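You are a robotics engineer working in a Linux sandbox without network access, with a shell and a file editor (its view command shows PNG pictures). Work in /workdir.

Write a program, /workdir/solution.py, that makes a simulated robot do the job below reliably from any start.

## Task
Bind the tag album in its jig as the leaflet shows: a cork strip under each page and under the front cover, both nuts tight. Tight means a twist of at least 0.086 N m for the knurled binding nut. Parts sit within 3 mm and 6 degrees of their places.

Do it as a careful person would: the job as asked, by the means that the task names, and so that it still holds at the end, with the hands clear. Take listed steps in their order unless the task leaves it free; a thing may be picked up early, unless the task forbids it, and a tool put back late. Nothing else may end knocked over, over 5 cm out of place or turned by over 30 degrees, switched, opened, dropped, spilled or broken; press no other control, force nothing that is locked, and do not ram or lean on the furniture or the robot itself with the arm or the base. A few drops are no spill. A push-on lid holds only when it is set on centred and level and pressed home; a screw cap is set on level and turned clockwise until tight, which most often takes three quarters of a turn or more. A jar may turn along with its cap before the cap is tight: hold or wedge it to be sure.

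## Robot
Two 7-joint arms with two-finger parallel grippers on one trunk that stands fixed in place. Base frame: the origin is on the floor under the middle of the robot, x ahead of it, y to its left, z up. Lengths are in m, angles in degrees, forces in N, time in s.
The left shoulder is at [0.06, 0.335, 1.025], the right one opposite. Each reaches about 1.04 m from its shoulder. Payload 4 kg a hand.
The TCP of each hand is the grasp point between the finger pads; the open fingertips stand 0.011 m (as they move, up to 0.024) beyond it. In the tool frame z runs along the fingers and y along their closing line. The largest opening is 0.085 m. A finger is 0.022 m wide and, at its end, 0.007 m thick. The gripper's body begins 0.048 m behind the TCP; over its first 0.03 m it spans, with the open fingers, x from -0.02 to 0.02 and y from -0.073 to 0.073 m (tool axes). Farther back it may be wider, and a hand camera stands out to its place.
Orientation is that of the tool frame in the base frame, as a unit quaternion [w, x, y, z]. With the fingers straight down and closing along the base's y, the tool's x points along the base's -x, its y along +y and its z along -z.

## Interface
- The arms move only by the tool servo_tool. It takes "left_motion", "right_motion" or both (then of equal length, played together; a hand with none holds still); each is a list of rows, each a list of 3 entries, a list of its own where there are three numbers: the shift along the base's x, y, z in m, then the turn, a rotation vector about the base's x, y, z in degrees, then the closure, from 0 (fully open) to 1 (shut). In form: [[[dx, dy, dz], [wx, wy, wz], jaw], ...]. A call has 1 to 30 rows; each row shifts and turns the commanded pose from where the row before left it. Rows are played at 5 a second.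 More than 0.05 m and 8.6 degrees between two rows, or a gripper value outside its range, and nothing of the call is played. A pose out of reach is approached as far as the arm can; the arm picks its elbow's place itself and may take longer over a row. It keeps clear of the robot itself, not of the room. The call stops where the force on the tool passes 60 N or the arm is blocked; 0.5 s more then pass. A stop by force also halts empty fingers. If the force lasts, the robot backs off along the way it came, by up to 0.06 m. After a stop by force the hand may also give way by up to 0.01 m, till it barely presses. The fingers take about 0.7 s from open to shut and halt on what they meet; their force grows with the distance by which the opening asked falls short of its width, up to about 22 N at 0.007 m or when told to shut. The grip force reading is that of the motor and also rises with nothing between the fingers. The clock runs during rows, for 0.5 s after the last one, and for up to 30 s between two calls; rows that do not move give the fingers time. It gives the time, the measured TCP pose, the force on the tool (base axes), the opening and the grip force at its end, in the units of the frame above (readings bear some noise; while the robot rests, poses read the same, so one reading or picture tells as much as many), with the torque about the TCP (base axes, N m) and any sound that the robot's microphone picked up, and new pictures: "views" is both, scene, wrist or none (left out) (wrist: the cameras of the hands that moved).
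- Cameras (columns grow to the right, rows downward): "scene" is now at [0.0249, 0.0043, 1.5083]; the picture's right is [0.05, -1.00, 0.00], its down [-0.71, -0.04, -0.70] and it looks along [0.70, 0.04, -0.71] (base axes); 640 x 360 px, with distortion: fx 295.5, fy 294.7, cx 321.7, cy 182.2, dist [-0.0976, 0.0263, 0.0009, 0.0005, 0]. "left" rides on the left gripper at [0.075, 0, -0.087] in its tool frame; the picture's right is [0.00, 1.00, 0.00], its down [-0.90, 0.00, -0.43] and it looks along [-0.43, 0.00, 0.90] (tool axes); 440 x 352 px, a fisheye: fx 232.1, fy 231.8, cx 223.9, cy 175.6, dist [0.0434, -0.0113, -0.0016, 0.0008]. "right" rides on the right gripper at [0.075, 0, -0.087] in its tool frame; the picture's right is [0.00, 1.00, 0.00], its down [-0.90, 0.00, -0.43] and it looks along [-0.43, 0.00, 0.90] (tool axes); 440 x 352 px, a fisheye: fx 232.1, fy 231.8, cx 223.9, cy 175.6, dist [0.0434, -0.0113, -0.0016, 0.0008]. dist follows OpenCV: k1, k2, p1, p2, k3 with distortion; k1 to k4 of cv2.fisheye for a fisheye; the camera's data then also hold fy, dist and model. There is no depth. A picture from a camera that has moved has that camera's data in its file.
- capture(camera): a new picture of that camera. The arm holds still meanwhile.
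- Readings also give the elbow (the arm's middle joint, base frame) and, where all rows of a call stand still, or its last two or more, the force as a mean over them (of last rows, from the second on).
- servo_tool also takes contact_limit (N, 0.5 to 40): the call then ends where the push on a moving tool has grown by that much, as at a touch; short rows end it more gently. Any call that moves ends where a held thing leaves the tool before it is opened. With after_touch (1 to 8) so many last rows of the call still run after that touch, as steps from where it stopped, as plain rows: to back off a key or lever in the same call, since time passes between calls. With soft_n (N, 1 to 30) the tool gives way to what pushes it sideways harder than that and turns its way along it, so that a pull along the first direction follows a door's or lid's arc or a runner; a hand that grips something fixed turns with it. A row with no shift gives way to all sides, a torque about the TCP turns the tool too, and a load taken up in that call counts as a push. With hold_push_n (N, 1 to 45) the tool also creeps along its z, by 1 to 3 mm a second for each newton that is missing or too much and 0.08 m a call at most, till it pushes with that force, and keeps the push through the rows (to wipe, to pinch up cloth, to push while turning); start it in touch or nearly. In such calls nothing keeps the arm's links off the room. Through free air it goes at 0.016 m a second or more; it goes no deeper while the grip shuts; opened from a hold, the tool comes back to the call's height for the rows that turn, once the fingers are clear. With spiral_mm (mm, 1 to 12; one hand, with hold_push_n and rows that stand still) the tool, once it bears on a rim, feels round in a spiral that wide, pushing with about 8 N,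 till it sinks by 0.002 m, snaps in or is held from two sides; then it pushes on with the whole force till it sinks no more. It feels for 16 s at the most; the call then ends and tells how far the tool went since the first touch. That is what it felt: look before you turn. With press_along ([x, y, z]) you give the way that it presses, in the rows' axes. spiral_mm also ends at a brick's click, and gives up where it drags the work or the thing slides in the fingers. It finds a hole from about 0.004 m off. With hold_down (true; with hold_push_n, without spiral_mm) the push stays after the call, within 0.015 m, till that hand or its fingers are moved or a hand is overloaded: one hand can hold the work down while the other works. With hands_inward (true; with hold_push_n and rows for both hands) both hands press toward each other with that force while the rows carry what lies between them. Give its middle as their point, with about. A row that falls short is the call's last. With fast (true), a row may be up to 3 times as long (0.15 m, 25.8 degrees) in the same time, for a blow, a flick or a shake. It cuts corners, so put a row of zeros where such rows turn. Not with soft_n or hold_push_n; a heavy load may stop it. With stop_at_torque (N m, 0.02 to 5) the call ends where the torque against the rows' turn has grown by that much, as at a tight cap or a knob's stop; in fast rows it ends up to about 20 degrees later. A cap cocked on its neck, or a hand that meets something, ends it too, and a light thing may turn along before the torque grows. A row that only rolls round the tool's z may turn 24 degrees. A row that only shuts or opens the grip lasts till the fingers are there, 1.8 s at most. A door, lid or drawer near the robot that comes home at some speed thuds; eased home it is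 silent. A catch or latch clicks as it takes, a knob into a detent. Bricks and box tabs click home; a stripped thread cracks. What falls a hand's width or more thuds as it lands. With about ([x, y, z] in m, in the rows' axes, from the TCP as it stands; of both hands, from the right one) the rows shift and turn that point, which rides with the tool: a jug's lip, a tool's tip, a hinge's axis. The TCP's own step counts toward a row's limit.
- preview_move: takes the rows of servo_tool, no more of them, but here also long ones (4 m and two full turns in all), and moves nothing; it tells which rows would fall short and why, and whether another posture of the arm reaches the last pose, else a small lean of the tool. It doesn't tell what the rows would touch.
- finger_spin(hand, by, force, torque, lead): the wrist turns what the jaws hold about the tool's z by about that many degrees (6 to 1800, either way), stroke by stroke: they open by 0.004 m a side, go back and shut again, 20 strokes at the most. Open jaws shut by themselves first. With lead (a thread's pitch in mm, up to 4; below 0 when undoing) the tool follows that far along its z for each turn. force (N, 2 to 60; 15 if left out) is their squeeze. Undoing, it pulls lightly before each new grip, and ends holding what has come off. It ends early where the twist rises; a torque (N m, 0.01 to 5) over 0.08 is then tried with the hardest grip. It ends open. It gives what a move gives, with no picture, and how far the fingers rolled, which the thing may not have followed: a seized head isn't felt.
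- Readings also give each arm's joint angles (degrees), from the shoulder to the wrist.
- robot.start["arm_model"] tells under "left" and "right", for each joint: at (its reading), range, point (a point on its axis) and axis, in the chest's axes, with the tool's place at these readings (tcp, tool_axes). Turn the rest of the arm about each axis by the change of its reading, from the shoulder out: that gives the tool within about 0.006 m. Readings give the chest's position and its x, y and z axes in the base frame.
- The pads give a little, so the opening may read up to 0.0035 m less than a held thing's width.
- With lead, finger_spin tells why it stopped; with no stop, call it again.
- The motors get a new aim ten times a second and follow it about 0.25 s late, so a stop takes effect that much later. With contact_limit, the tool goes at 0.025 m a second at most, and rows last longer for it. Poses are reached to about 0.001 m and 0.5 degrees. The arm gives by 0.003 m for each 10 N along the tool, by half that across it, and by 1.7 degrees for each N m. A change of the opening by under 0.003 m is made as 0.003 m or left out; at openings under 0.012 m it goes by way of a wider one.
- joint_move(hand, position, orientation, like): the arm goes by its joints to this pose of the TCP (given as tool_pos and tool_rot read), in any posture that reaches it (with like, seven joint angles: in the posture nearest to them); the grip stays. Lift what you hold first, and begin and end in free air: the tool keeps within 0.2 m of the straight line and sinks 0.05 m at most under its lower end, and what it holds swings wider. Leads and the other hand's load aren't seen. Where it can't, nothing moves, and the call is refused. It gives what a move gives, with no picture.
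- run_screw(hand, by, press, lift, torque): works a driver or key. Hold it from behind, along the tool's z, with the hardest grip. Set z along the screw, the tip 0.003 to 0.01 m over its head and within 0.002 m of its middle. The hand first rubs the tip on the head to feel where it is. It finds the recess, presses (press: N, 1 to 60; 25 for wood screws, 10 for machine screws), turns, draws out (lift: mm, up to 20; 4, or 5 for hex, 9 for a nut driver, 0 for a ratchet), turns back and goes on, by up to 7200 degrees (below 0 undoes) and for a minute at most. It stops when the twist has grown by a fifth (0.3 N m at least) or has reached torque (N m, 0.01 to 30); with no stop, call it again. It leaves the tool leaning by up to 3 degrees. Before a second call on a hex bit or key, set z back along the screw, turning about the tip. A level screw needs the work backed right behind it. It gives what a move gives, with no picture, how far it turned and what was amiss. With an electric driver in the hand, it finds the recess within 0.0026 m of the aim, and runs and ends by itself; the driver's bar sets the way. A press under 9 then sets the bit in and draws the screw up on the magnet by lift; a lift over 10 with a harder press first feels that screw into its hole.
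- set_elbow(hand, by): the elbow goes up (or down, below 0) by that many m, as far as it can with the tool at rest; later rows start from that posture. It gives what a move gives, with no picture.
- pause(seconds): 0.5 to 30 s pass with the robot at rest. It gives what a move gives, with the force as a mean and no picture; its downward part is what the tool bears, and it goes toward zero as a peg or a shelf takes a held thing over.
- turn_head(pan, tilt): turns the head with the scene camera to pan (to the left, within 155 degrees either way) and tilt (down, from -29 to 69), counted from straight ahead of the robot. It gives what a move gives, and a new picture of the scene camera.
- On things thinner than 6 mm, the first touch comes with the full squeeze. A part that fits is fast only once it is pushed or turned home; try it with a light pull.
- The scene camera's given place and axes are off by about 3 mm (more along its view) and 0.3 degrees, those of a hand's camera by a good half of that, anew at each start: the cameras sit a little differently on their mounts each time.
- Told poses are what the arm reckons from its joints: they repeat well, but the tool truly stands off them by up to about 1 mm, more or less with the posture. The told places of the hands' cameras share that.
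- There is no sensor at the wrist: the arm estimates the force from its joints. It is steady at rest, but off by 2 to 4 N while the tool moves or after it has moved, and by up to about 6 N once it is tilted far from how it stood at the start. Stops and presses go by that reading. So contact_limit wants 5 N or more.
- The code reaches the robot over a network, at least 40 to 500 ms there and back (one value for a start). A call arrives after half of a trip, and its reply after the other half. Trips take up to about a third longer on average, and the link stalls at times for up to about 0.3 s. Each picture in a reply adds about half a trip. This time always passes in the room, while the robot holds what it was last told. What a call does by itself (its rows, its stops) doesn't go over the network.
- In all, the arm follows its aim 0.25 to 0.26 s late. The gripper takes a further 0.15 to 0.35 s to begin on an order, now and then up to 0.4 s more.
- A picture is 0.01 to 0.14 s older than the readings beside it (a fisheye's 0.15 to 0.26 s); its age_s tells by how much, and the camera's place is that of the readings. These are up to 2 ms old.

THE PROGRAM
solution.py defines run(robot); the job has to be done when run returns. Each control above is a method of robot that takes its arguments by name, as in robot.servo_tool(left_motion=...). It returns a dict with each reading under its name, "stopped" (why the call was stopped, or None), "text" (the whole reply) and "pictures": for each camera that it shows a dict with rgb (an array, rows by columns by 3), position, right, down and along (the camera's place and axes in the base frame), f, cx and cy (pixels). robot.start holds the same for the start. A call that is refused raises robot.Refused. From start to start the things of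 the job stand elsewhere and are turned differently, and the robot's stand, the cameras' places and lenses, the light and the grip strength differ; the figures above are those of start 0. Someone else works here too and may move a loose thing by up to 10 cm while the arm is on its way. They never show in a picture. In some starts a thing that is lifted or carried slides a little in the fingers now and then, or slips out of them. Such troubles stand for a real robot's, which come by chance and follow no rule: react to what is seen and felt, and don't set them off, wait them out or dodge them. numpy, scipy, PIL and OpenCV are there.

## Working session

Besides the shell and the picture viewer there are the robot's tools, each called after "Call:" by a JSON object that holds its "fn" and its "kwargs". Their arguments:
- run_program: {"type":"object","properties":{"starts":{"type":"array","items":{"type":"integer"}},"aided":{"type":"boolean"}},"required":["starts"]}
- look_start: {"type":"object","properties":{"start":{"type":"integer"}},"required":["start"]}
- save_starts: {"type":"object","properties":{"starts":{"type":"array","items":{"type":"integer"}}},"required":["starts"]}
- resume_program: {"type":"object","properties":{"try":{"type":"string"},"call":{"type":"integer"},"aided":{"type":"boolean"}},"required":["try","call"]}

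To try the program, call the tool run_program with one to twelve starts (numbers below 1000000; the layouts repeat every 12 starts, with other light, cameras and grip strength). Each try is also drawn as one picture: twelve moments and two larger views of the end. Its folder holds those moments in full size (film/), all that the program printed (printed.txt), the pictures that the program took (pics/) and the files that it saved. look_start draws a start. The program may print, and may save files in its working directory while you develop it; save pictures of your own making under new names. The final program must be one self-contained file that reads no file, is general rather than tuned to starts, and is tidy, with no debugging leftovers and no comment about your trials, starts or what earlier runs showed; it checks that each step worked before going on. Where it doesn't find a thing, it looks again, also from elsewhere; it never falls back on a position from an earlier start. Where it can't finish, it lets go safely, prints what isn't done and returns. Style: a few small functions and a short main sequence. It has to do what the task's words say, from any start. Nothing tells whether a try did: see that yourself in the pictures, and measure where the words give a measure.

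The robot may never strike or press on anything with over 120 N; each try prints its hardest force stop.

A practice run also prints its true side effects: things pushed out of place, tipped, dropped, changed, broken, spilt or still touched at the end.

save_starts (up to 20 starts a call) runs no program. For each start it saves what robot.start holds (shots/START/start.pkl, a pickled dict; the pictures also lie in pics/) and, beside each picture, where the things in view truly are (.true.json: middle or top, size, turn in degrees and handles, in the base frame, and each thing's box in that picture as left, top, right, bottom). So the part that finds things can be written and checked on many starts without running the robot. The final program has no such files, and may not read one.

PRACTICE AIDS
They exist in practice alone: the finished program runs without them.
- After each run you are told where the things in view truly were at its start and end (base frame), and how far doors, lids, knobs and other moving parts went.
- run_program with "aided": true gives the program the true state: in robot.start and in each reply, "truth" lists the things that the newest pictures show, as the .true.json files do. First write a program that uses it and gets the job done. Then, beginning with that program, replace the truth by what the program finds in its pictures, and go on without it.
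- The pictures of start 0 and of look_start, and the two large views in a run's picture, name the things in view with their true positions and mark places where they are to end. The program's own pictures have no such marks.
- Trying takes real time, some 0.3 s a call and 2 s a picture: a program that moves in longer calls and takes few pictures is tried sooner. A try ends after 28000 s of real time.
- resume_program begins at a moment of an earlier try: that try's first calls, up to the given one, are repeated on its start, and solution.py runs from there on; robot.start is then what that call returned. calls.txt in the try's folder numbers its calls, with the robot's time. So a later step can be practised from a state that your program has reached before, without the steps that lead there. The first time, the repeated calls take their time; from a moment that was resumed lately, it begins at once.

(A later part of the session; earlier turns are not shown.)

```bash
cd /workdir; ls; ls dev; wc -l src/*.py; cp -r src dev/src_v4; cat dev/build.sh; cat dev/sab.sh
```

```text
dev
pics
runs
shots
solution.py
src
start0
armerr.py
base.py
build.sh
clampfit.py
clampfit2.py
colstat.py
cum.py
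ed.py
explore1.py
explore2.py
explore3.py
explore4.py
explore5.py
explore6.py
explore7.py
geo.py
hooks.py
layouts.py
lg.py
roundfit.py
sab.sh
sabotage.py
sabotage_src.py
sheet.py
src_v1
src_v2
src_v3
t1.py
t10.py
t11.py
t11b.py
t12.py
t13.py
t14.py
t2.py
t3.py
t4.py
t5.py
t6.py
t7.py
t8.py
t9.py
tex.py
thr.py
tr.sh
v0.py
wrap.py
zoomposts.py
  432 src/a_vision.py
  202 src/b_arm.py
  198 src/c_bench.py
  513 src/d_job.py
 1345 total
#!/bin/bash
# build.sh [STOP_AT] [RESUME_RUN CALL]
cd /workdir
if [ "$1" = final ]; then cat src/[a-z]_*.py > solution.py; exit; fi
cat src/[a-z]_*.py > solution.py
echo "STOP_AT='$1'" >> solution.py
if [ -n "$2" ]; then echo "RESUME=('$2',$3)" >> solution.py; else echo "RESUME=None" >> solution.py; fi
cat dev/wrap.py >> solution.py
python3 -c "import solution"
#!/bin/bash
# sab.sh off | sab.sh P_NUT P_STRIP P_PAGE MAX FROM TIP SEED
cd /workdir
if [ "$1" = off ]; then rm -f dev/sabotage.py; exit; fi
(echo "SAB_P=dict(nut=$1, strip=$2, page=$3); SAB_MAX=$4; SAB_FROM=$5; SAB_TIP=$6; SAB_SEED=$7"; cat dev/sabotage_src.py) > dev/sabotage.py
```

```bash
cd /workdir; cat src/a_vision.py
```

```text
"""Bind the tag album in its jig.

Poses are 4 x 4 matrices along the base's axes, in metres, with heights counted from the
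work top. The frame of a part lies in the middle of its underside, with x along its length.
Drawings of parts are in millimetres.
"""
from contextlib import suppress

import cv2
import numpy as np
from scipy.ndimage import gaussian_filter1d
from scipy.optimize import differential_evolution
from scipy.spatial.transform import Rotation

MM = 0.001


# ---------------------------------------------------------------- geometry

def pose(x=0.0, y=0.0, z=0.0, yaw=0.0):
    frame = np.eye(4)
    frame[:3, :3] = Rotation.from_euler('z', yaw, degrees=True).as_matrix()
    frame[:3, 3] = x, y, z
    return frame


def turn(x=0.0, y=0.0, z=0.0):
    frame = np.eye(4)
    frame[:3, :3] = Rotation.from_rotvec([x, y, z], degrees=True).as_matrix()
    return frame


def rotation_vector(frame):
    return Rotation.from_matrix(frame[:3, :3]).as_rotvec(degrees=True)


def moved(frame, shift, rotation):
    """The pose shifted, and turned about its own origin, along and about the base's axes."""
    result = turn(*rotation) @ frame
    result[:3, 3] = frame[:3, 3] + shift
    return result


def mix(a, b, share):
    """The pose that lies this share of the way from a to b."""
    return moved(a, share * (b - a)[:3, 3], share * rotation_vector(b @ np.linalg.inv(a)))


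def between(start, end, count=6):
    return [mix(start, end, share) for share in np.linspace(0, 1, count)]


def raised(frame, by):
    return pose(z=by) @ frame


def level(frame, z):
    return pose(frame[0, 3], frame[1, 3], z, heading(frame))


def place(frame, points):
    return np.asarray(points) @ frame[:3, :3].T + frame[:3, 3]


def heading(frame):
    return np.degrees(np.arctan2(-frame[0, 1], frame[1, 1]))


def tilt(frame):
    return np.degrees(np.arccos(min(1.0, abs(frame[2, 2]))))


def wrap(angle, period=360):
    return (angle + period / 2) % period - period / 2


def apart(a, b):
    return np.hypot(*(a[:2, 3] - b[:2, 3]))


def box(x0, y0, x1, y1):
    return [(x1, y1), (x0, y1), (x0, y0), (x1, y0)]


def circle(x, y, radius):
    angles = np.linspace(0, 2 * np.pi, max(16, int(4 * radius)), endpoint=False)
    return np.c_[x + radius * np.cos(angles), y + radius * np.sin(angles)]


def ring(radius):
    return np.pad(circle(0, 0, radius), ((0, 0), (0, 1))) * MM


def edge_points(polygon, height):
    """Points along a counter-clockwise polygon, each with its outward normal."""
    corners, rows = np.array(polygon, float), []
    for start, end in zip(corners, np.roll(corners, -1, axis=0)):
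        length = np.linalg.norm(end - start)
        along = (end - start) / length
        steps = np.linspace(1.5, length - 1.5, int(length / 1.5)) if length > 5 else [length / 2]
        rows += [[*(start + along * s) * MM, height * MM, along[1], -along[0], 0] for s in steps]
    return np.array(rows)


# ---------------------------------------------------------------- the parts

class Shape:
    """A flat part: its outline, the marks on its top, and the tint of what lies between them.

    A tint is (log red/green, log blue/green), counted from the tint of the work top.
    """

    def __init__(self, name, outline, height, tint, marks=(), period=360, spread=(0.06, 0.08)):
        self.name, self.tint, self.spread, self.period = name, tint, spread, period
        self.outline, self.marks = np.array(outline, float), [np.array(m, float) for m in marks]
        self.height = height * MM
        self.length, self.width = np.ptp(self.outline, axis=0) * MM
        self.edges = np.vstack([edge_points(p, height) for p in [outline, *marks]])
        self.rim = np.arange(len(self.edges)) < len(edge_points(outline, height))

    def stencil(self, yaw, cell):
        """Weights that reward the part's tint inside the outline and punish it just outside."""
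        half = int((np.hypot(self.length, self.width) / 2 + 8 * MM) / cell)
        to_cells = pose(yaw=yaw)[:2, :2].T * MM / cell

        def filled(polygons):
            canvas = np.zeros((2 * half + 1, 2 * half + 1), np.uint8)
            for polygon in polygons:
                corners = np.round((polygon @ to_cells + half) * 16).astype(np.int32)
                cv2.fillPoly(canvas, [corners], 1, shift=4)
            return canvas

        body = filled([self.outline])
        inside = body & ~filled(self.marks)
        outside = cv2.dilate(body, np.ones((3, 3), np.uint8), iterations=round(5 * MM / cell)) & ~inside
        return (inside / inside.sum() - outside / outside.sum()).astype(np.float32)


TAG = [(65, 28), (-53, 28), (-65, 16), (-65, -16), (-53, -28), (65, -28)]
POSTS = [(-30, 20), (50, 20)]
HOLES = [circle(x, y, 3) for x, y in POSTS]
EYELET = [circle(-56, 0, 6.2), circle(-56, 0, 2.55)]
PHOTO = [[(20.9, 9.6), (-13.0, 7.3), (-11.4, -24.6), (23.4, -22.4)],
         [(-9.0, -21.7), (20.4, -19.3), (14.2, -11.3), (9.2, -14.4), (0.2, -6.7), (-9.2, -16.6)]]
LABEL = [box(-20.2, -20.1, 40, 2)]

BACK = Shape('back cover', TAG, 3, (-0.20, 0.17), EYELET + PHOTO, spread=(0.09, 0.09))
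GREEN = Shape('green page', TAG, 3, (-0.16, -0.16), HOLES + EYELET + PHOTO, spread=(0.07, 0.08))
PINK = Shape('pink page', TAG, 3, (0.20, 0.07), HOLES + EYELET + PHOTO)
FRONT = Shape('front cover', TAG, 3, (0.18, -0.32), HOLES + EYELET + LABEL)
STRIP = Shape('cork strip', box(-52, -7.5, 52, 7.5), 5, (0.24, -0.35),
              [circle(-40, 0, 3), circle(40, 0, 3)], period=180)

BRASS, BRASS_SPREAD = (0.19, -0.78), (0.09, 0.2)
NUT = Shape('nut', circle(0, 0, 10), 13, BRASS, period=1, spread=BRASS_SPREAD)
UPTURNED = Shape('upturned nut', circle(0, 0, 10), 13, BRASS, period=1, spread=BRASS_SPREAD)
LYING = Shape('lying nut', box(-5, -10, 8, 10), 20, BRASS, spread=BRASS_SPREAD)
NUT_DRUMS = ((9.6, 3.5, 12.5), (6.2, 0.3, 3.5))     # head and collar: radius, from, to
NUTS = {NUT: pose(),                       # how the nut's body stands in the frame of each stance
        UPTURNED: pose(z=13 * MM) @ turn(y=180),
        LYING: pose(8 * MM, 0, 10 * MM) @ turn(y=-90)}


class Part:
    """A loose part, and the pose in which it was last seen."""

    def __init__(self, shape, frame):
        self.shape, self.frame = shape, frame

    @property
    def kind(self):
        return NUT if self.shape in NUTS else self.shape

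    def rim(self, frame=None):
        """Points round its underside."""
        return place(self.frame if frame is None else frame, self.shape.edges[self.shape.rim, :3] * [1, 1, 0])


# ---------------------------------------------------------------- seeing

def tints(rgb):
    smooth = cv2.GaussianBlur(rgb.astype(np.float32), (0, 0), 1.2) + 4
    return np.log(smooth[..., [0, 2]] / smooth[..., [1]])


def commonest_tint(rgb):
    """The tint of the work top, in a picture whose upper half it mostly fills."""
    samples = tints(rgb)[50:170, 40:-40].reshape(-1, 2)
    tint = np.median(samples, axis=0)
    for radius in (0.1, 0.05, 0.03):
        distances = np.linalg.norm(samples - tint, axis=1)
        tint = np.median(samples[distances <= max(radius, np.median(distances) / 2)], axis=0)
    return tint


class View:
    """A picture of a hand camera, with the means to look up places of the room in it."""

    def __init__(self, picture, origin, tool, gap, neutral):
        self.picture, self.origin, self.tool, self.gap = picture, origin, tool, gap
        self.tints = tints(picture['rgb']) - neutral
        balanced = cv2.GaussianBlur(picture['rgb'] / np.exp([neutral[0], 0, neutral[1]]), (0, 0), 0.6)
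        self.colours = (balanced @ np.transpose([[0.3, 0.5, 0.2], [2.5, -2.5, 0], [0, -2.5, 2.5]])).astype(np.float32)
        self.axes = np.array([picture['right'], picture['down'], picture['along']])

    def project(self, points):
        x, y, z = np.moveaxis((points - self.origin) @ self.axes.T, -1, 0)
        radius = np.hypot(x, y) + 1e-12
        angle = np.arctan2(radius, z)
        scale = angle * np.polyval([*self.picture['dist'][::-1], 1], angle ** 2) / radius
        return np.stack([self.picture['f'] * scale * x + self.picture['cx'],
                         self.picture['fy'] * scale * y + self.picture['cy']], axis=-1)

    def sample(self, image, points):
        pixels = self.project(points).astype(np.float32)
        return cv2.remap(image, pixels[..., 0], pixels[..., 1], cv2.INTER_CUBIC,
                         borderMode=cv2.BORDER_REPLICATE)

    def sees(self, points):
        """Which points lie inside the picture and are not hidden by the hand."""
        middle = np.array(self.colours.shape[1::-1]) / 2
        pixels = self.project(points) - middle
        seen = (np.abs(pixels) < middle - 4).all(-1) & (np.linalg.norm(pixels, axis=-1) < 240)
        to_tool = np.linalg.inv(self.tool)
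        eye = place(to_tool, self.origin)
        rays = place(to_tool, points) - eye
        for x, z, y in ((0.012, fingertip(self.gap) + MM, self.gap / 2 - MM),
                        (-0.012, fingertip(self.gap) + MM, self.gap / 2 - MM),
                        (0.02, -0.025, self.gap / 4), (0.02, -0.045, 0)):
            share = (x - eye[0]) / np.minimum(rays[..., 0], -1e-9)
            crossing = eye + share[..., None] * rays
            seen &= ~((share < 1.02) & (crossing[..., 2] < z) & (np.abs(crossing[..., 1]) > y))
        return seen

    def at_height(self, frame, z):
        """The level pose at this height that lies on the same line of sight."""
        ray = frame[:3, 3] - self.origin
        return pose(*self.origin + ray * (z - self.origin[2]) / ray[2], heading(frame))

    def likeness(self, shape):
        return np.exp(-0.5 * (((self.tints - shape.tint) / shape.spread) ** 2).sum(-1)).astype(np.float32)

    def tinted(self, shape, points):
        """How much the points in view have the shape's tint, from 0 to 1."""
        seen = self.sees(points)
        return (self.sample(self.likeness(shape), points[None])[0] * seen).sum() / max(1, seen.sum())

    def bare(self, grid):
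        """Which points of a grid show nothing but the plain work top."""
        grey = np.log(cv2.GaussianBlur(self.colours[..., 0], (0, 0), 0.8) + 4)
        plain = (np.linalg.norm(self.tints, axis=-1) < 0.08) & (np.hypot(*np.gradient(grey)) < 0.025)
        return self.sample(plain.astype(np.float32), grid) > 0.5


def fingertip(gap):
    """How far the fingertips stand beyond the TCP at this opening."""
    return np.interp(gap, [0, 0.0125, 0.0343, 0.0554, 0.0683, 0.085],
                     [0.0235, 0.0238, 0.0226, 0.0194, 0.0163, 0.0107])


def plan(centre, half, z, cell):
    """A level grid of points round a centre; its columns run along x, its rows along y."""
    xs, ys = (np.arange(-h, h + cell / 2, cell) + c for c, h in zip(centre, half))
    return np.stack([*np.meshgrid(xs, ys), np.full((len(ys), len(xs)), z)], axis=-1)


def sightings(view, shape, centre, half, z, cell=1.5 * MM):
    """Rough poses at which the shape may lie at about this height, the likeliest first."""
    grid = plan(centre, np.add(half, shape.length / 2 + 10 * MM), z + shape.height, cell)
    tinted = view.sample(view.likeness(shape), grid) * view.sees(grid)
    yaws = np.arange(0, shape.period, 4)
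    scores = np.array([cv2.filter2D(tinted, -1, shape.stencil(yaw, cell), borderType=cv2.BORDER_CONSTANT)
                       for yaw in yaws])
    best = scores.max(0) * (np.abs(grid[..., :2] - centre) <= half).all(-1)
    found = []
    while best.max() > 0.22 and len(found) < 6:
        row, column = np.unravel_index(best.argmax(), best.shape)
        found.append(pose(*grid[row, column, :2], z, yaws[scores[:, row, column].argmax()]))
        cv2.circle(best, (int(column), int(row)), int(0.9 * shape.width / cell), 0, -1)
    return found


def silhouette(view, shape, frame):
    """The shape's edge points; where a side wall faces the camera, its foot takes the top's place."""
    points, normals = shape.edges[:, :3].copy(), shape.edges[:, 3:]
    eye = place(np.linalg.inv(frame), view.origin)
    points[shape.rim & (((eye - points) * normals).sum(1) > 0), 2] = 0
    return points, normals


def nearest_edges(view, points, normals, reach):
    """For each point, the place of the clearest edge along its normal, and that edge's contrast."""
    steps = np.arange(-reach - MM, reach + MM, 0.1 * MM)
    colours = view.sample(view.colours, points[:, None] + steps[:, None] * normals[:, None])
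    slopes = np.linalg.norm(gaussian_filter1d(colours, 2.5, axis=1, order=1), axis=2)
    peaks = (slopes >= np.roll(slopes, 1, 1)) & (slopes >= np.roll(slopes, -1, 1)) & (np.abs(steps) <= reach)
    weighted = peaks * slopes * np.exp(-(steps / reach) ** 2)
    chosen = weighted.argmax(1)
    rows = np.arange(len(points))
    contrast = (peaks * slopes / (colours[..., 0] + 20))[rows, chosen] * 10
    return points + steps[chosen, None] * normals, contrast


def nudged(frame, step):
    return frame @ pose(*step[:3] * MM) @ turn(*step[3:])


def fit(view, shape, guess, slack, reaches=(3.5, 2.0, 1.2, 1.0)):
    """Lay the shape's edges on those of the picture.

    The slack tells how far the guess may be off (mm along, then degrees about its axes).
    Gives the pose and the share of the edge points in view that met an edge, with those
    that face along the shape counting as much as those that face across it.
    """
    step = np.zeros(6)
    for reach in reaches:
        frame = nudged(guess, step)
        points, normals = silhouette(view, shape, frame)
        seen = view.sees(place(frame, points))
        if seen.mean() < 0.4:
            return guess, 0.0
        endwise = np.abs(normals[seen, 0]) > 0.7
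        points, normals = points[seen], normals[seen] @ frame[:3, :3].T
        world = place(frame, points)
        edges, contrast = nearest_edges(view, world, normals, reach * MM)
        along = view.project(world + np.cross(frame[:3, 2], normals) * 0.1 * MM) - view.project(world)
        across = along[:, ::-1] * [1, -1] / np.linalg.norm(along, axis=1, keepdims=True)
        targets, clear = view.project(edges), contrast > 0.04

        def misses(trial):
            return ((view.project(place(nudged(guess, trial), points)) - targets) * across).sum(1)

        slopes = np.array([misses(step + 0.01 * axis) - misses(step) for axis in np.eye(6)]).T / 0.01
        prior = np.diag(1 / np.square(slack))
        for width in np.array([1.0, 0.7, 0.5, 0.4, 0.4]) * reach:
            miss = misses(step)
            weighted = slopes.T * (clear / (1 + (miss / width) ** 2) ** 2)
            step = step - np.linalg.solve(weighted @ slopes + prior, weighted @ miss + prior @ step)
    met = clear & (np.abs(misses(step)) < 0.8)
    return nudged(guess, step), np.mean([met[group].sum() / max(1, group.sum()) for group in (endwise, ~endwise)])


def best_fit(view, shape, guesses, slack):
    """The best of the fits from several guesses, or None if the shape is not there."""
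    frame, share = max((fit(view, shape, guess, slack) for guess in guesses), key=lambda result: result[1])
    inside = shape.edges[shape.rim, :3] - 4 * MM * shape.edges[shape.rim, 3:]
    return frame if share > 0.7 and view.tinted(shape, place(frame, inside)) > 0.25 else None


def around(frame):
    return [frame @ pose(x * MM, y * MM) for x, y in ((0, 0), (-2.5, 0), (2.5, 0), (0, -1.5), (0, 1.5))]


def overlap(shape, a, b):
    x, y, _ = np.abs(place(np.linalg.inv(a), b[:3, 3]))
    return x < 0.9 * shape.length and y < 0.9 * shape.width


def slanted(view, shape, guess):
    """The pose near a guess, at any height and slant, whose outline takes in the most of the shape's tint."""
    outline = silhouette(view, shape, guess)[0][shape.rim][::2]
    filled = cv2.erode(cv2.dilate(view.likeness(shape), np.ones((15, 15))), np.ones((13, 13)))
    row_sums = np.cumsum(filled - 0.3, axis=1)

    def frame_at(step):
        return nudged(view.at_height(guess, step[2] * MM), step * [1, 1, 0, 1, 1, 1])

    def cost(step):
        points = place(frame_at(step), outline)
        rows = view.project(points)[:, 1]
        taken_in = view.sample(row_sums, points[None])[0] @ (np.roll(rows, 1) - np.roll(rows, -1))
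        sunk = max(0, -points[:, 2].min())
        return -taken_in * (1 - 10 * sunk - np.hypot(*step[3:5]) / 2000)

    roll = 1 if shape is STRIP else 35
    limits = [(-30, 30), (-15, 15), (0, 58), (-roll, roll), (-35, 35), (-20, 20)]
    return frame_at(differential_evolution(cost, limits, seed=0, popsize=10, tol=0.002, polish=False).x)


def match_card(view, shape, guess, any_slant):
    """The page or strip that lies near a guess, or None."""
    guesses, slack = around(guess), np.array([5, 5, 5, 1 if shape is STRIP else 3, 3, 5])
    if any_slant:
        guess = slanted(view, shape, guess)
        guesses, slack = around(guess) + around(guess @ pose(yaw=180)), 2 * slack
    frame = best_fit(view, shape, guesses, slack)
    return None if frame is None else Part(shape, frame)


def nut_image(view, body, grid):
    """How far each cell of a level grid is hidden from the camera by a nut with its body in this pose."""
    mask = np.zeros(grid.shape[:2], np.uint8)
    for radius, *heights in NUT_DRUMS:
        rays = place(body, [(x * MM, y * MM, z * MM) for x, y in circle(0, 0, radius) for z in heights]) - view.origin
        spots = view.origin + rays * (grid[0, 0, 2] - view.origin[2]) / rays[:, 2:]
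        cells = (spots - grid[0, 0])[:, :2] / (grid[1, 1] - grid[0, 0])[:2]
        cv2.fillConvexPoly(mask, cv2.convexHull(np.round(cells * 16).astype(np.int32)), 1, shift=4)
    return cv2.GaussianBlur(mask.astype(np.float32), (0, 0), 3)


def match_nut(view, spot, cell=0.4 * MM):
    """The nut that lies near a spot, in the stance whose outline matches best, or None."""
    grid, patch = (plan(spot[:2, 3], (half, half), spot[2, 3] + 8 * MM, cell) for half in (0.016, 0.024))
    yellow = -view.sample(view.tints[..., 1].astype(np.float32), patch)

    def match(shape, yaw=0):
        image = nut_image(view, pose(*spot[:3, 3], yaw) @ NUTS[shape], grid)
        _, score, _, corner = cv2.minMaxLoc(cv2.matchTemplate(yellow, image, cv2.TM_CCOEFF_NORMED))
        return score, Part(shape, pose(*spot[:3, 3] + patch[corner[::-1]] - grid[0, 0], yaw))

    def grey(nut, radius):
        return view.sample(view.colours[..., 0], place(nut.frame @ NUTS[UPTURNED], [ring(radius)])).mean()

    score, nut = match(UPTURNED)
    hole = grey(nut, 1) / grey(nut, 4.5)
    if hole > 0.6:
        score, nut = match(NUT)
    lying_score, lying = max((match(LYING, yaw) for yaw in range(0, 360, 6)), key=lambda result: result[0])
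    view.debug = score, lying_score, hole, nut, lying
    if max(score, lying_score) < 0.8:
        return None
    return lying if lying_score > score + 0.025 else nut


def locate(view, shape, centre, half, z, any_slant=False):
    """All parts of this kind that lie near a centre, at about this height."""
    found = []
    for guess in sightings(view, shape, centre, half, z):
        if not any(overlap(shape, part.frame, guess) for part in found):
            part = match_nut(view, guess) if shape is NUT else match_card(view, shape, guess, any_slant)
            found += [] if part is None else [part]
    return found
```

```bash
cd /workdir; cat src/b_arm.py src/c_bench.py
```

```text
# ---------------------------------------------------------------- the arms

REACH = 0.724            # from the shoulder to the wrist, a little short of the stretched arm
HAND_LENGTH = 0.3095     # from the wrist to the TCP
USUAL_TOP = 0.8          # where the search for the work top begins


class Trouble(Exception):
    """A step did not work."""


def hand(frame, lean=0.0):
    """The tool pose that points down on a frame and closes along its y, leaning toward its camera."""
    return frame @ np.diag([-1.0, 1.0, -1.0, 1.0]) @ turn(y=lean)


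def backed(tool, by):
    return tool @ pose(z=-by)


def jaw_for(gap):
    return float(np.clip(1 - gap / 0.085, 0, 1))


class Arm:
    """One arm with its gripper and its camera."""

    def __init__(self, robot, name):
        self.robot, self.name, self.reading = robot, name, robot.start
        self.side = 1 if name == 'left' else -1
        self.top, self.jaw = USUAL_TOP, 0.0
        self.camera_offset, self.neutral = np.zeros(3), None
        self.aim = self.tool     # the commanded pose; the measured one scatters round it
        self.load = None         # while it holds a part: that part, and its pose in the tool

    def call(self, control, **arguments):
        """Run a control; gives the reason if it was stopped."""
        try:
            self.reading = getattr(self.robot, control)(**arguments)
        except self.robot.Refused as refusal:
            raise Trouble(f'{control} was refused: {refusal}')
        return self.reading['stopped']

    @property
    def gap(self):
        return self.reading[f'{self.name}_finger_gap']

    @property
    def tool(self):
        frame = pose(*self.reading[f'{self.name}_tool_pos'])
        frame[:3, :3] = Rotation.from_quat(np.roll(self.reading[f'{self.name}_tool_rot'], -1)).as_matrix()
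        return raised(frame, -self.top)

    @property
    def shoulder(self):
        return np.array([0.06, 0.335 * self.side, 1.025 - self.top])

    def correct_top(self, rise):
        self.top += rise
        self.aim = raised(self.aim, -rise)

    def stretch(self, tool):
        return np.linalg.norm(backed(tool, HAND_LENGTH)[:3, 3] - self.shoulder)

    def roll(self, tool):
        """How far the wrist stands from one end of its turn for this pose, 0 to 360 degrees."""
        x, y, _ = backed(tool, HAND_LENGTH)[:3, 3] - self.shoulder
        return self.side * (heading(tool) - np.degrees(np.arctan2(y, x))) % 360

    def reaches(self, tool, slack=0.0):
        return self.stretch(tool) <= REACH + slack and 25 < self.roll(tool) < 335

    def within_reach(self, tool):
        """The pose, drawn level toward the shoulder as far as is needed."""
        way = self.shoulder[:2] - tool[:2, 3]
        for _ in range(200):
            if self.stretch(tool) <= REACH:
                break
            tool = pose(*way / np.linalg.norm(way) * 2 * MM) @ tool
        return tool

    def leaned(self, tool):
        """The pose, tilted about the TCP toward the shoulder as far as is needed."""
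        x, y = self.shoulder[:2] - tool[:2, 3]
        axis = np.array([-y, x, 0]) @ tool[:3, :3] / np.hypot(x, y)
        lean = next((lean for lean in range(25) if self.stretch(tool @ turn(*axis * lean)) <= REACH), 25)
        return self.within_reach(tool @ turn(*axis * lean))

    def path_to(self, goal, step):
        """Poses along the straight line, rolling the way round that the wrist can go."""
        start = self.aim
        roll = 180 - self.reading[f'{self.name}_joint angles'][6]
        roll += wrap(self.roll(start) - roll)
        axis = np.cross(start[:3, 2], goal[:3, 2])
        lean = np.degrees(axis / np.sinc(np.arctan2(np.linalg.norm(axis), start[:3, 2] @ goal[:3, 2]) / np.pi))
        spin = rotation_vector(np.linalg.inv(turn(*lean) @ start) @ goal)[2]
        spin += 360 * round((self.side * (roll - self.roll(goal)) - spin) / 360)
        shift = goal[:3, 3] - start[:3, 3]
        count = int(max(np.linalg.norm(shift) / step, np.hypot(spin, np.linalg.norm(lean)) / 8)) + 1
        return [moved(start @ turn(z=spin * share), shift * share, lean * share)
                for share in np.arange(1, count + 1) / count]

    def follow(self, path, **options):
        """Go through these poses, in rows of whole tenths of a millimetre; gives the reason if it was stopped."""
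        rows, now = [], self.aim
        for frame in path:
            shift = np.round((frame - now)[:3, 3], 4)
            rotation = np.round(rotation_vector(frame @ np.linalg.inv(now)), 2)
            rows.append([shift.tolist(), rotation.tolist(), self.jaw])
            now = moved(now, shift, rotation)
        for first in range(0, len(rows), 30):
            stopped = self.call('servo_tool', **{f'{self.name}_motion': rows[first:first + 30]}, **options)
            if stopped:
                break
        self.aim = self.tool if stopped else now
        if self.load and ('left the tool' in (stopped or '') or self.gap < self.load[0].shape.width - 4 * MM):
            (part, _), self.load = self.load, None
            raise Trouble(f'the {part.shape.name} slipped out of the fingers')
        return stopped

    def move(self, goal, step=0.04, gap=None):
        if gap is not None:
            self.jaw = jaw_for(gap)
        stopped = self.follow(self.path_to(goal, step))
        miss = np.linalg.norm((self.tool - goal)[:3, 3])
        self.aim = mix(self.aim, self.tool, 1 if miss > 3 * MM else 0.1)
        if stopped or miss > 8 * MM:
            raise Trouble(f'the {self.name} hand did not arrive: {stopped or "it fell short"}')

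    def feel(self, goal, step=0.003, force=6):
        """Move gently; tells whether something was met on the way."""
        return bool(self.follow(self.path_to(goal, step), contact_limit=force))

    def rub(self, tool, radius):
        """Sweep a star round a pose while sinking from just under it, to bring holes over posts."""
        corners = [self.aim]
        for corner in range(8):
            x, y, _ = pose(yaw=90 + 154 * corner)[:3, 0] * radius * (corner < 7)
            corners.append(tool @ pose(x, y, (0.6 + 0.12 * corner) * MM))
        self.follow([frame for start, end in zip(corners, corners[1:]) for frame in between(start, end, 4)[1:]])

    def work_down(self, tool_at, height, floor, goal, rubs=(1.5, 2, 2.5, 3)):
        """Lower a part toward a floor, rubbing ever wider while it is held up above a goal; gives its height.

        tool_at(z) is the tool pose that goes with the part at height z, and height() measures the part.
        """
        for radius in (*rubs, None):
            self.feel(tool_at(floor), step=1.5 * MM, force=5)
            z = height()
            if z < goal or radius is None:
                return z
            self.rub(tool_at(z), radius * MM)

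    def grip(self, gap):
        self.jaw = jaw_for(gap)
        self.follow([self.aim])

    def look(self):
        self.call('pause', seconds=0.5)
        picture = self.robot.capture(camera=self.name)['pictures'][self.name]
        if self.neutral is None:
            self.neutral = commonest_tint(picture['rgb'])
        origin = picture['position'] - np.array([0, 0, self.top]) + self.tool[:3, :3] @ self.camera_offset
        return View(picture, origin, self.tool, self.gap, self.neutral)

    def touch(self, spot):
        """The height at which the shut fingertips meet what lies at about this spot."""
        tool = raised(hand(spot), fingertip(0))
        self.move(raised(tool, 0.02), gap=0)
        self.move(raised(tool, 0.01))
        heights = []
        while len(heights) < 2 or abs(heights[-1] - heights[-2]) > 0.7 * MM:
            if len(heights) > 5 or not self.feel(raised(tool, -0.012), step=1.2 * MM):
                raise Trouble('the fingertips found no firm surface')
            heights.append(self.tool[2, 3] - fingertip(0))
            self.move(raised(self.aim, 4 * MM))
        return heights[-1] + 0.7 * MM

    def unfold(self):
        """Go to the posture from which the whole bench is worked: elbow up, wrist free to turn."""
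        tool = hand(pose(0.45, 0.33 * self.side, 1.03, 90 * self.side))
        orientation = np.roll(Rotation.from_matrix(tool[:3, :3]).as_quat(), 1)
        self.call('joint_move', hand=self.name, position=tool[:3, 3].tolist(),
                  orientation=orientation.tolist(), like=[-10, 15, -10, 90, 3, 75, 85])
        self.aim = self.tool

    def lift(self, by, step=0.04):
        self.move(self.within_reach(raised(self.aim, by)), step)

    def rise(self, height=0.095):
        """Bring the fingertips above the posts."""
        if self.aim[2, 3] < height - 5 * MM:
            self.lift(height - self.aim[2, 3])

    def stand_aside(self):
        """Make room for the other arm."""
        tool = hand(pose(0.56, 0.3 * self.side, 0.13, 200 * self.side))
        if apart(self.tool, tool) > 0.02:
            self.rise()
            self.move(tool)


# ---------------------------------------------------------------- the bench

JIG_LENGTH, JIG_WIDTH, JIG_HEIGHT = 0.16, 0.072, 0.017
JIG_YAW = -90            # the eyelets point to the robot's left
POST_SHOULDER, POST_TIP = 0.0425, 0.052
CARRY = POST_TIP + 0.016     # the height of a part that is carried over the jig
CARRY_LOW = 0.026            # and of one that only has to clear the rests
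VIEW = POST_TIP + 0.03       # the height of the TCP for a close look at the pile
REST_HEIGHT = 0.010
LAYERS = (BACK, STRIP, GREEN, STRIP, PINK, STRIP, FRONT)
CELL = 2 * MM
GRID = plan((0.68, 0.02), (0.24, 0.5), 0, CELL)


def footprint(frame, length, width):
    local = np.abs(place(np.linalg.inv(level(frame, 0)), GRID))
    return (local[..., 0] <= length / 2) & (local[..., 1] <= width / 2)


def room_in(free):
    """For each cell its distance from the nearest taken one; below zero inside taken ground."""
    inner, outer = (cv2.distanceTransform(mask.astype(np.uint8), cv2.DIST_L2, 5) for mask in (free, ~free))
    return (inner - outer) * CELL


def room_at(room, points):
    cells = np.round((np.asarray(points)[..., :2] - GRID[0, 0, :2]) / CELL).astype(int)
    return room[np.clip(cells[..., 1], 0, room.shape[0] - 1), np.clip(cells[..., 0], 0, room.shape[1] - 1)]


class Bench:
    """What is known of the work top: the jig, the pile in it, the loose parts, the free ground."""

    def __init__(self, robot):
        self.left, self.right = self.arms = Arm(robot, 'left'), Arm(robot, 'right')
        self.pile = [(BACK, JIG_HEIGHT)]
        self.jig = self.home = self.spot = self.free = None
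        self.loose = []
        self.fastened = set()     # the posts whose nuts are tight
        self.berth = None         # the place on its rest from which the next layer was taken

    def use(self, arm):
        """Give the bench to one arm."""
        (self.right if arm is self.left else self.left).stand_aside()
        arm.rise()
        return arm

    @property
    def pile_top(self):
        shape, z = self.pile[-1]
        return z + shape.height

    @property
    def top_page(self):
        return [layer for layer in self.pile if layer[0] is not STRIP][-1]

    def seat(self, shape, z, jig=None):
        """Where a page or a strip lies on the posts at this height."""
        x, y = np.mean(POSTS, axis=0) * MM if shape is STRIP else (0, 0)
        return (self.jig if jig is None else jig) @ pose(x, y, z)

    def post(self, index, z, jig=None):
        return (self.jig if jig is None else jig) @ pose(*np.multiply(POSTS[index], MM), z)

    def overview(self, arm, y, back=0.13):
        x = 0.72 if self.home is None else self.home[0, 3]
        arm.move(hand(pose(x - back, y, 0.2, 180), lean=15), gap=0.085)
        return arm.look()

    def find_jig(self):
        """Find the back cover, and from its size the height of the work top."""
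        for arm, y, back in ((self.left, 0.04, 0.13), (self.right, -0.1, 0.2), (self.left, 0.25, 0.08)):
            view = self.overview(self.use(arm), y, back)
            for rise in sorted(np.arange(-0.12, 0.1, 0.015), key=abs):
                for cover in locate(view, BACK, view.origin[:2], (0.2, 0.25), JIG_HEIGHT + rise):
                    for each in self.arms:
                        each.correct_top(cover.frame[2, 3] - JIG_HEIGHT)
                    self.jig = self.home = level(cover.frame, 0)
                    return
        raise Trouble('the jig with the back cover was not found')

    def survey(self, shift=0.0):
        """Look over the whole top for the jig, the loose parts and the free ground."""
        views = []
        for arm in self.arms:
            self.use(arm)
            views += [self.overview(arm, arm.side * (y + shift), 0.13 + shift) for y in (0.05, 0.27)]
        page, z = self.top_page
        for view in views[::2]:
            for found in locate(view, page, view.origin[:2], (0.18, 0.25), z):
                self.jig = level(found.frame, 0) if apart(found.frame, self.jig) > 0.008 else self.jig
        self.loose = []
        for kind in (FRONT, GREEN, PINK, STRIP, NUT):
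            if kind in self.to_come:
                self.list_parts(views, kind)
        self.map_ground(views)

    def list_parts(self, views, kind):
        """List the loose parts of a kind: those that lie flat, and while some are missing, those that lie askew."""
        for view in views:
            for part in locate(view, kind, view.origin[:2], (0.18, 0.19), 0 if kind is NUT else 7 * MM):
                if not self.on_jig(view.at_height(part.frame, self.pile_top)):
                    self.remember(view, part)
        for view in views:
            for z in (self.pile_top,) if kind is NUT else (7 * MM, 25 * MM, 45 * MM):
                if self.lacks(kind):
                    for part in locate(view, kind, view.origin[:2], (0.18, 0.19), z, any_slant=True):
                        if kind is not NUT or self.on_jig(part.frame):
                            self.remember(view, part)

    @property
    def to_come(self):
        return LAYERS[len(self.pile):] + (NUT,) * (len(POSTS) - len(self.fastened))

    def lacks(self, kind):
        return sum(part.kind is kind for part in self.loose) < self.to_come.count(kind)

    def on_jig(self, frame, margin=0.0):
        x, y, _ = np.abs(place(np.linalg.inv(self.jig), frame[:3, 3]))
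        return x < JIG_LENGTH / 2 + margin and y < JIG_WIDTH / 2 + margin

    def from_posts(self, points):
        """How near these points come to a post, seen from above."""
        return min(np.linalg.norm(points[..., :2] - self.post(index, 0)[:2, 3], axis=-1).min() for index in (0, 1))

    def remember(self, view, part):
        """List a loose part, unless it is known, or only a print on the leaflet or a piece of something else."""
        ahead, aside = part.frame[:2, 3] - self.home[:2, 3]
        if ahead > 0.06 and abs(aside) < 0.3:
            return
        if part.kind is NUT:
            button = view.tinted(GREEN, place(part.frame, ring(14))) > 0.2 and not self.on_jig(part.frame)
            if button or self.from_posts(part.frame[:3, 3]) < 0.01:
                return
        if not any(overlap(known.kind, known.frame, part.frame) for known in self.loose
                   if known.kind is part.kind or (known.kind, part.kind) == (FRONT, STRIP)):
            self.loose.append(Part(part.kind, part.frame))

    def map_ground(self, views):
        distances = [np.where(view.sees(GRID), np.linalg.norm(GRID - view.origin, axis=-1), 9) for view in views]
        bare = np.choose(np.argmin(distances, axis=0), [view.bare(GRID) for view in views])
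        bare &= np.min(distances, axis=0) < 9
        disc = cv2.getStructuringElement(cv2.MORPH_ELLIPSE, (11, 11))
        patches = cv2.connectedComponents(cv2.erode(bare.astype(np.uint8), disc))[1]
        beside_jig = patches[footprint(self.jig, JIG_LENGTH + 0.1, JIG_WIDTH + 0.05) & (patches > 0)]
        self.free = cv2.dilate(np.isin(patches, beside_jig).astype(np.uint8), disc) > 0
        for part in self.loose:
            self.free |= footprint(part.frame, 0.05, 0.05) & (part.kind is NUT)
        self.free |= footprint(self.jig, JIG_LENGTH + 0.035, JIG_WIDTH + 0.03)

    def ground(self, but=None):
        """The free ground, less the jig and the loose parts with the room that fingers need beside them."""
        free = self.free & ~footprint(self.jig, JIG_LENGTH, JIG_WIDTH)
        for part in self.loose:
            if part is not but:
                free &= ~footprint(part.frame, part.kind.length, part.kind.width)
                free &= ~footprint(part.frame, 0.022, part.kind.width + (0 if part.kind is NUT else 0.03))
        return free

    def track(self):
        """The ground that the jig and the fingers on it pass over between its places."""
        stations = between(self.jig, self.spot) + between(self.spot, self.home)
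        return np.any([footprint(frame, JIG_LENGTH + 0.01, JIG_WIDTH + 0.04) for frame in stations], axis=0)

    def in_the_way(self):
        """The loose parts that lie on the jig or on its track."""
        room = room_in(~self.track())
        return [part for part in self.loose if room_at(room, part.rim()).min() < 2 * MM]

    def free_spot(self, arm_list, near, radius, part=None):
        """The place nearest to a pose with this much room, in reach of these arms; for a part, off the track."""
        room = room_in(self.ground() if part is None else self.ground(but=part) & ~self.track())
        cost = np.linalg.norm(GRID[..., :2] - near[:2, 3], axis=-1) + 20 * np.maximum(0, radius - room)
        for arm in arm_list:
            stretch = np.linalg.norm(GRID + [0, 0, HAND_LENGTH + 0.06] - arm.shoulder, axis=-1)
            cost[stretch > REACH] = np.inf
        best = np.unravel_index(cost.argmin(), cost.shape)
        if room[best] < 0.55 * radius:
            raise Trouble('there is no free ground in reach')
        return pose(*GRID[best], heading(near))

    def choose_spot(self):
        """A place for the jig near its home where both hands can stand upright over the posts."""
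        room = room_in(self.free)
        rim = edge_points(np.array(box(-JIG_LENGTH, -JIG_WIDTH, JIG_LENGTH, JIG_WIDTH)) / 2 / MM, 0)[::4, :3]

        def cost(spot):
            work = ((self.left, self.seat(FRONT, VIEW, spot)), (self.left, self.post(0, VIEW, spot)),
                    (self.right, self.seat(STRIP, VIEW, spot)), (self.right, self.post(1, VIEW, spot)))
            stretch = max(arm.stretch(hand(frame)) for arm, frame in work)
            tight = min(room_at(room, place(frame, rim)).min() for frame in between(self.jig, spot, 4)[1:])
            return (apart(spot, self.home) + 2 * max(0, stretch - REACH + 0.02)
                    + 50 * max(0, stretch - REACH + 0.005) + 10 * max(0, 0.005 - tight))

        spots = plan(self.home[:2, 3] - [0.07, 0], (0.08, 0.06), 0, 4 * MM).reshape(-1, 3)
        self.spot = min((pose(*point, JIG_YAW) for point in spots), key=cost)
```

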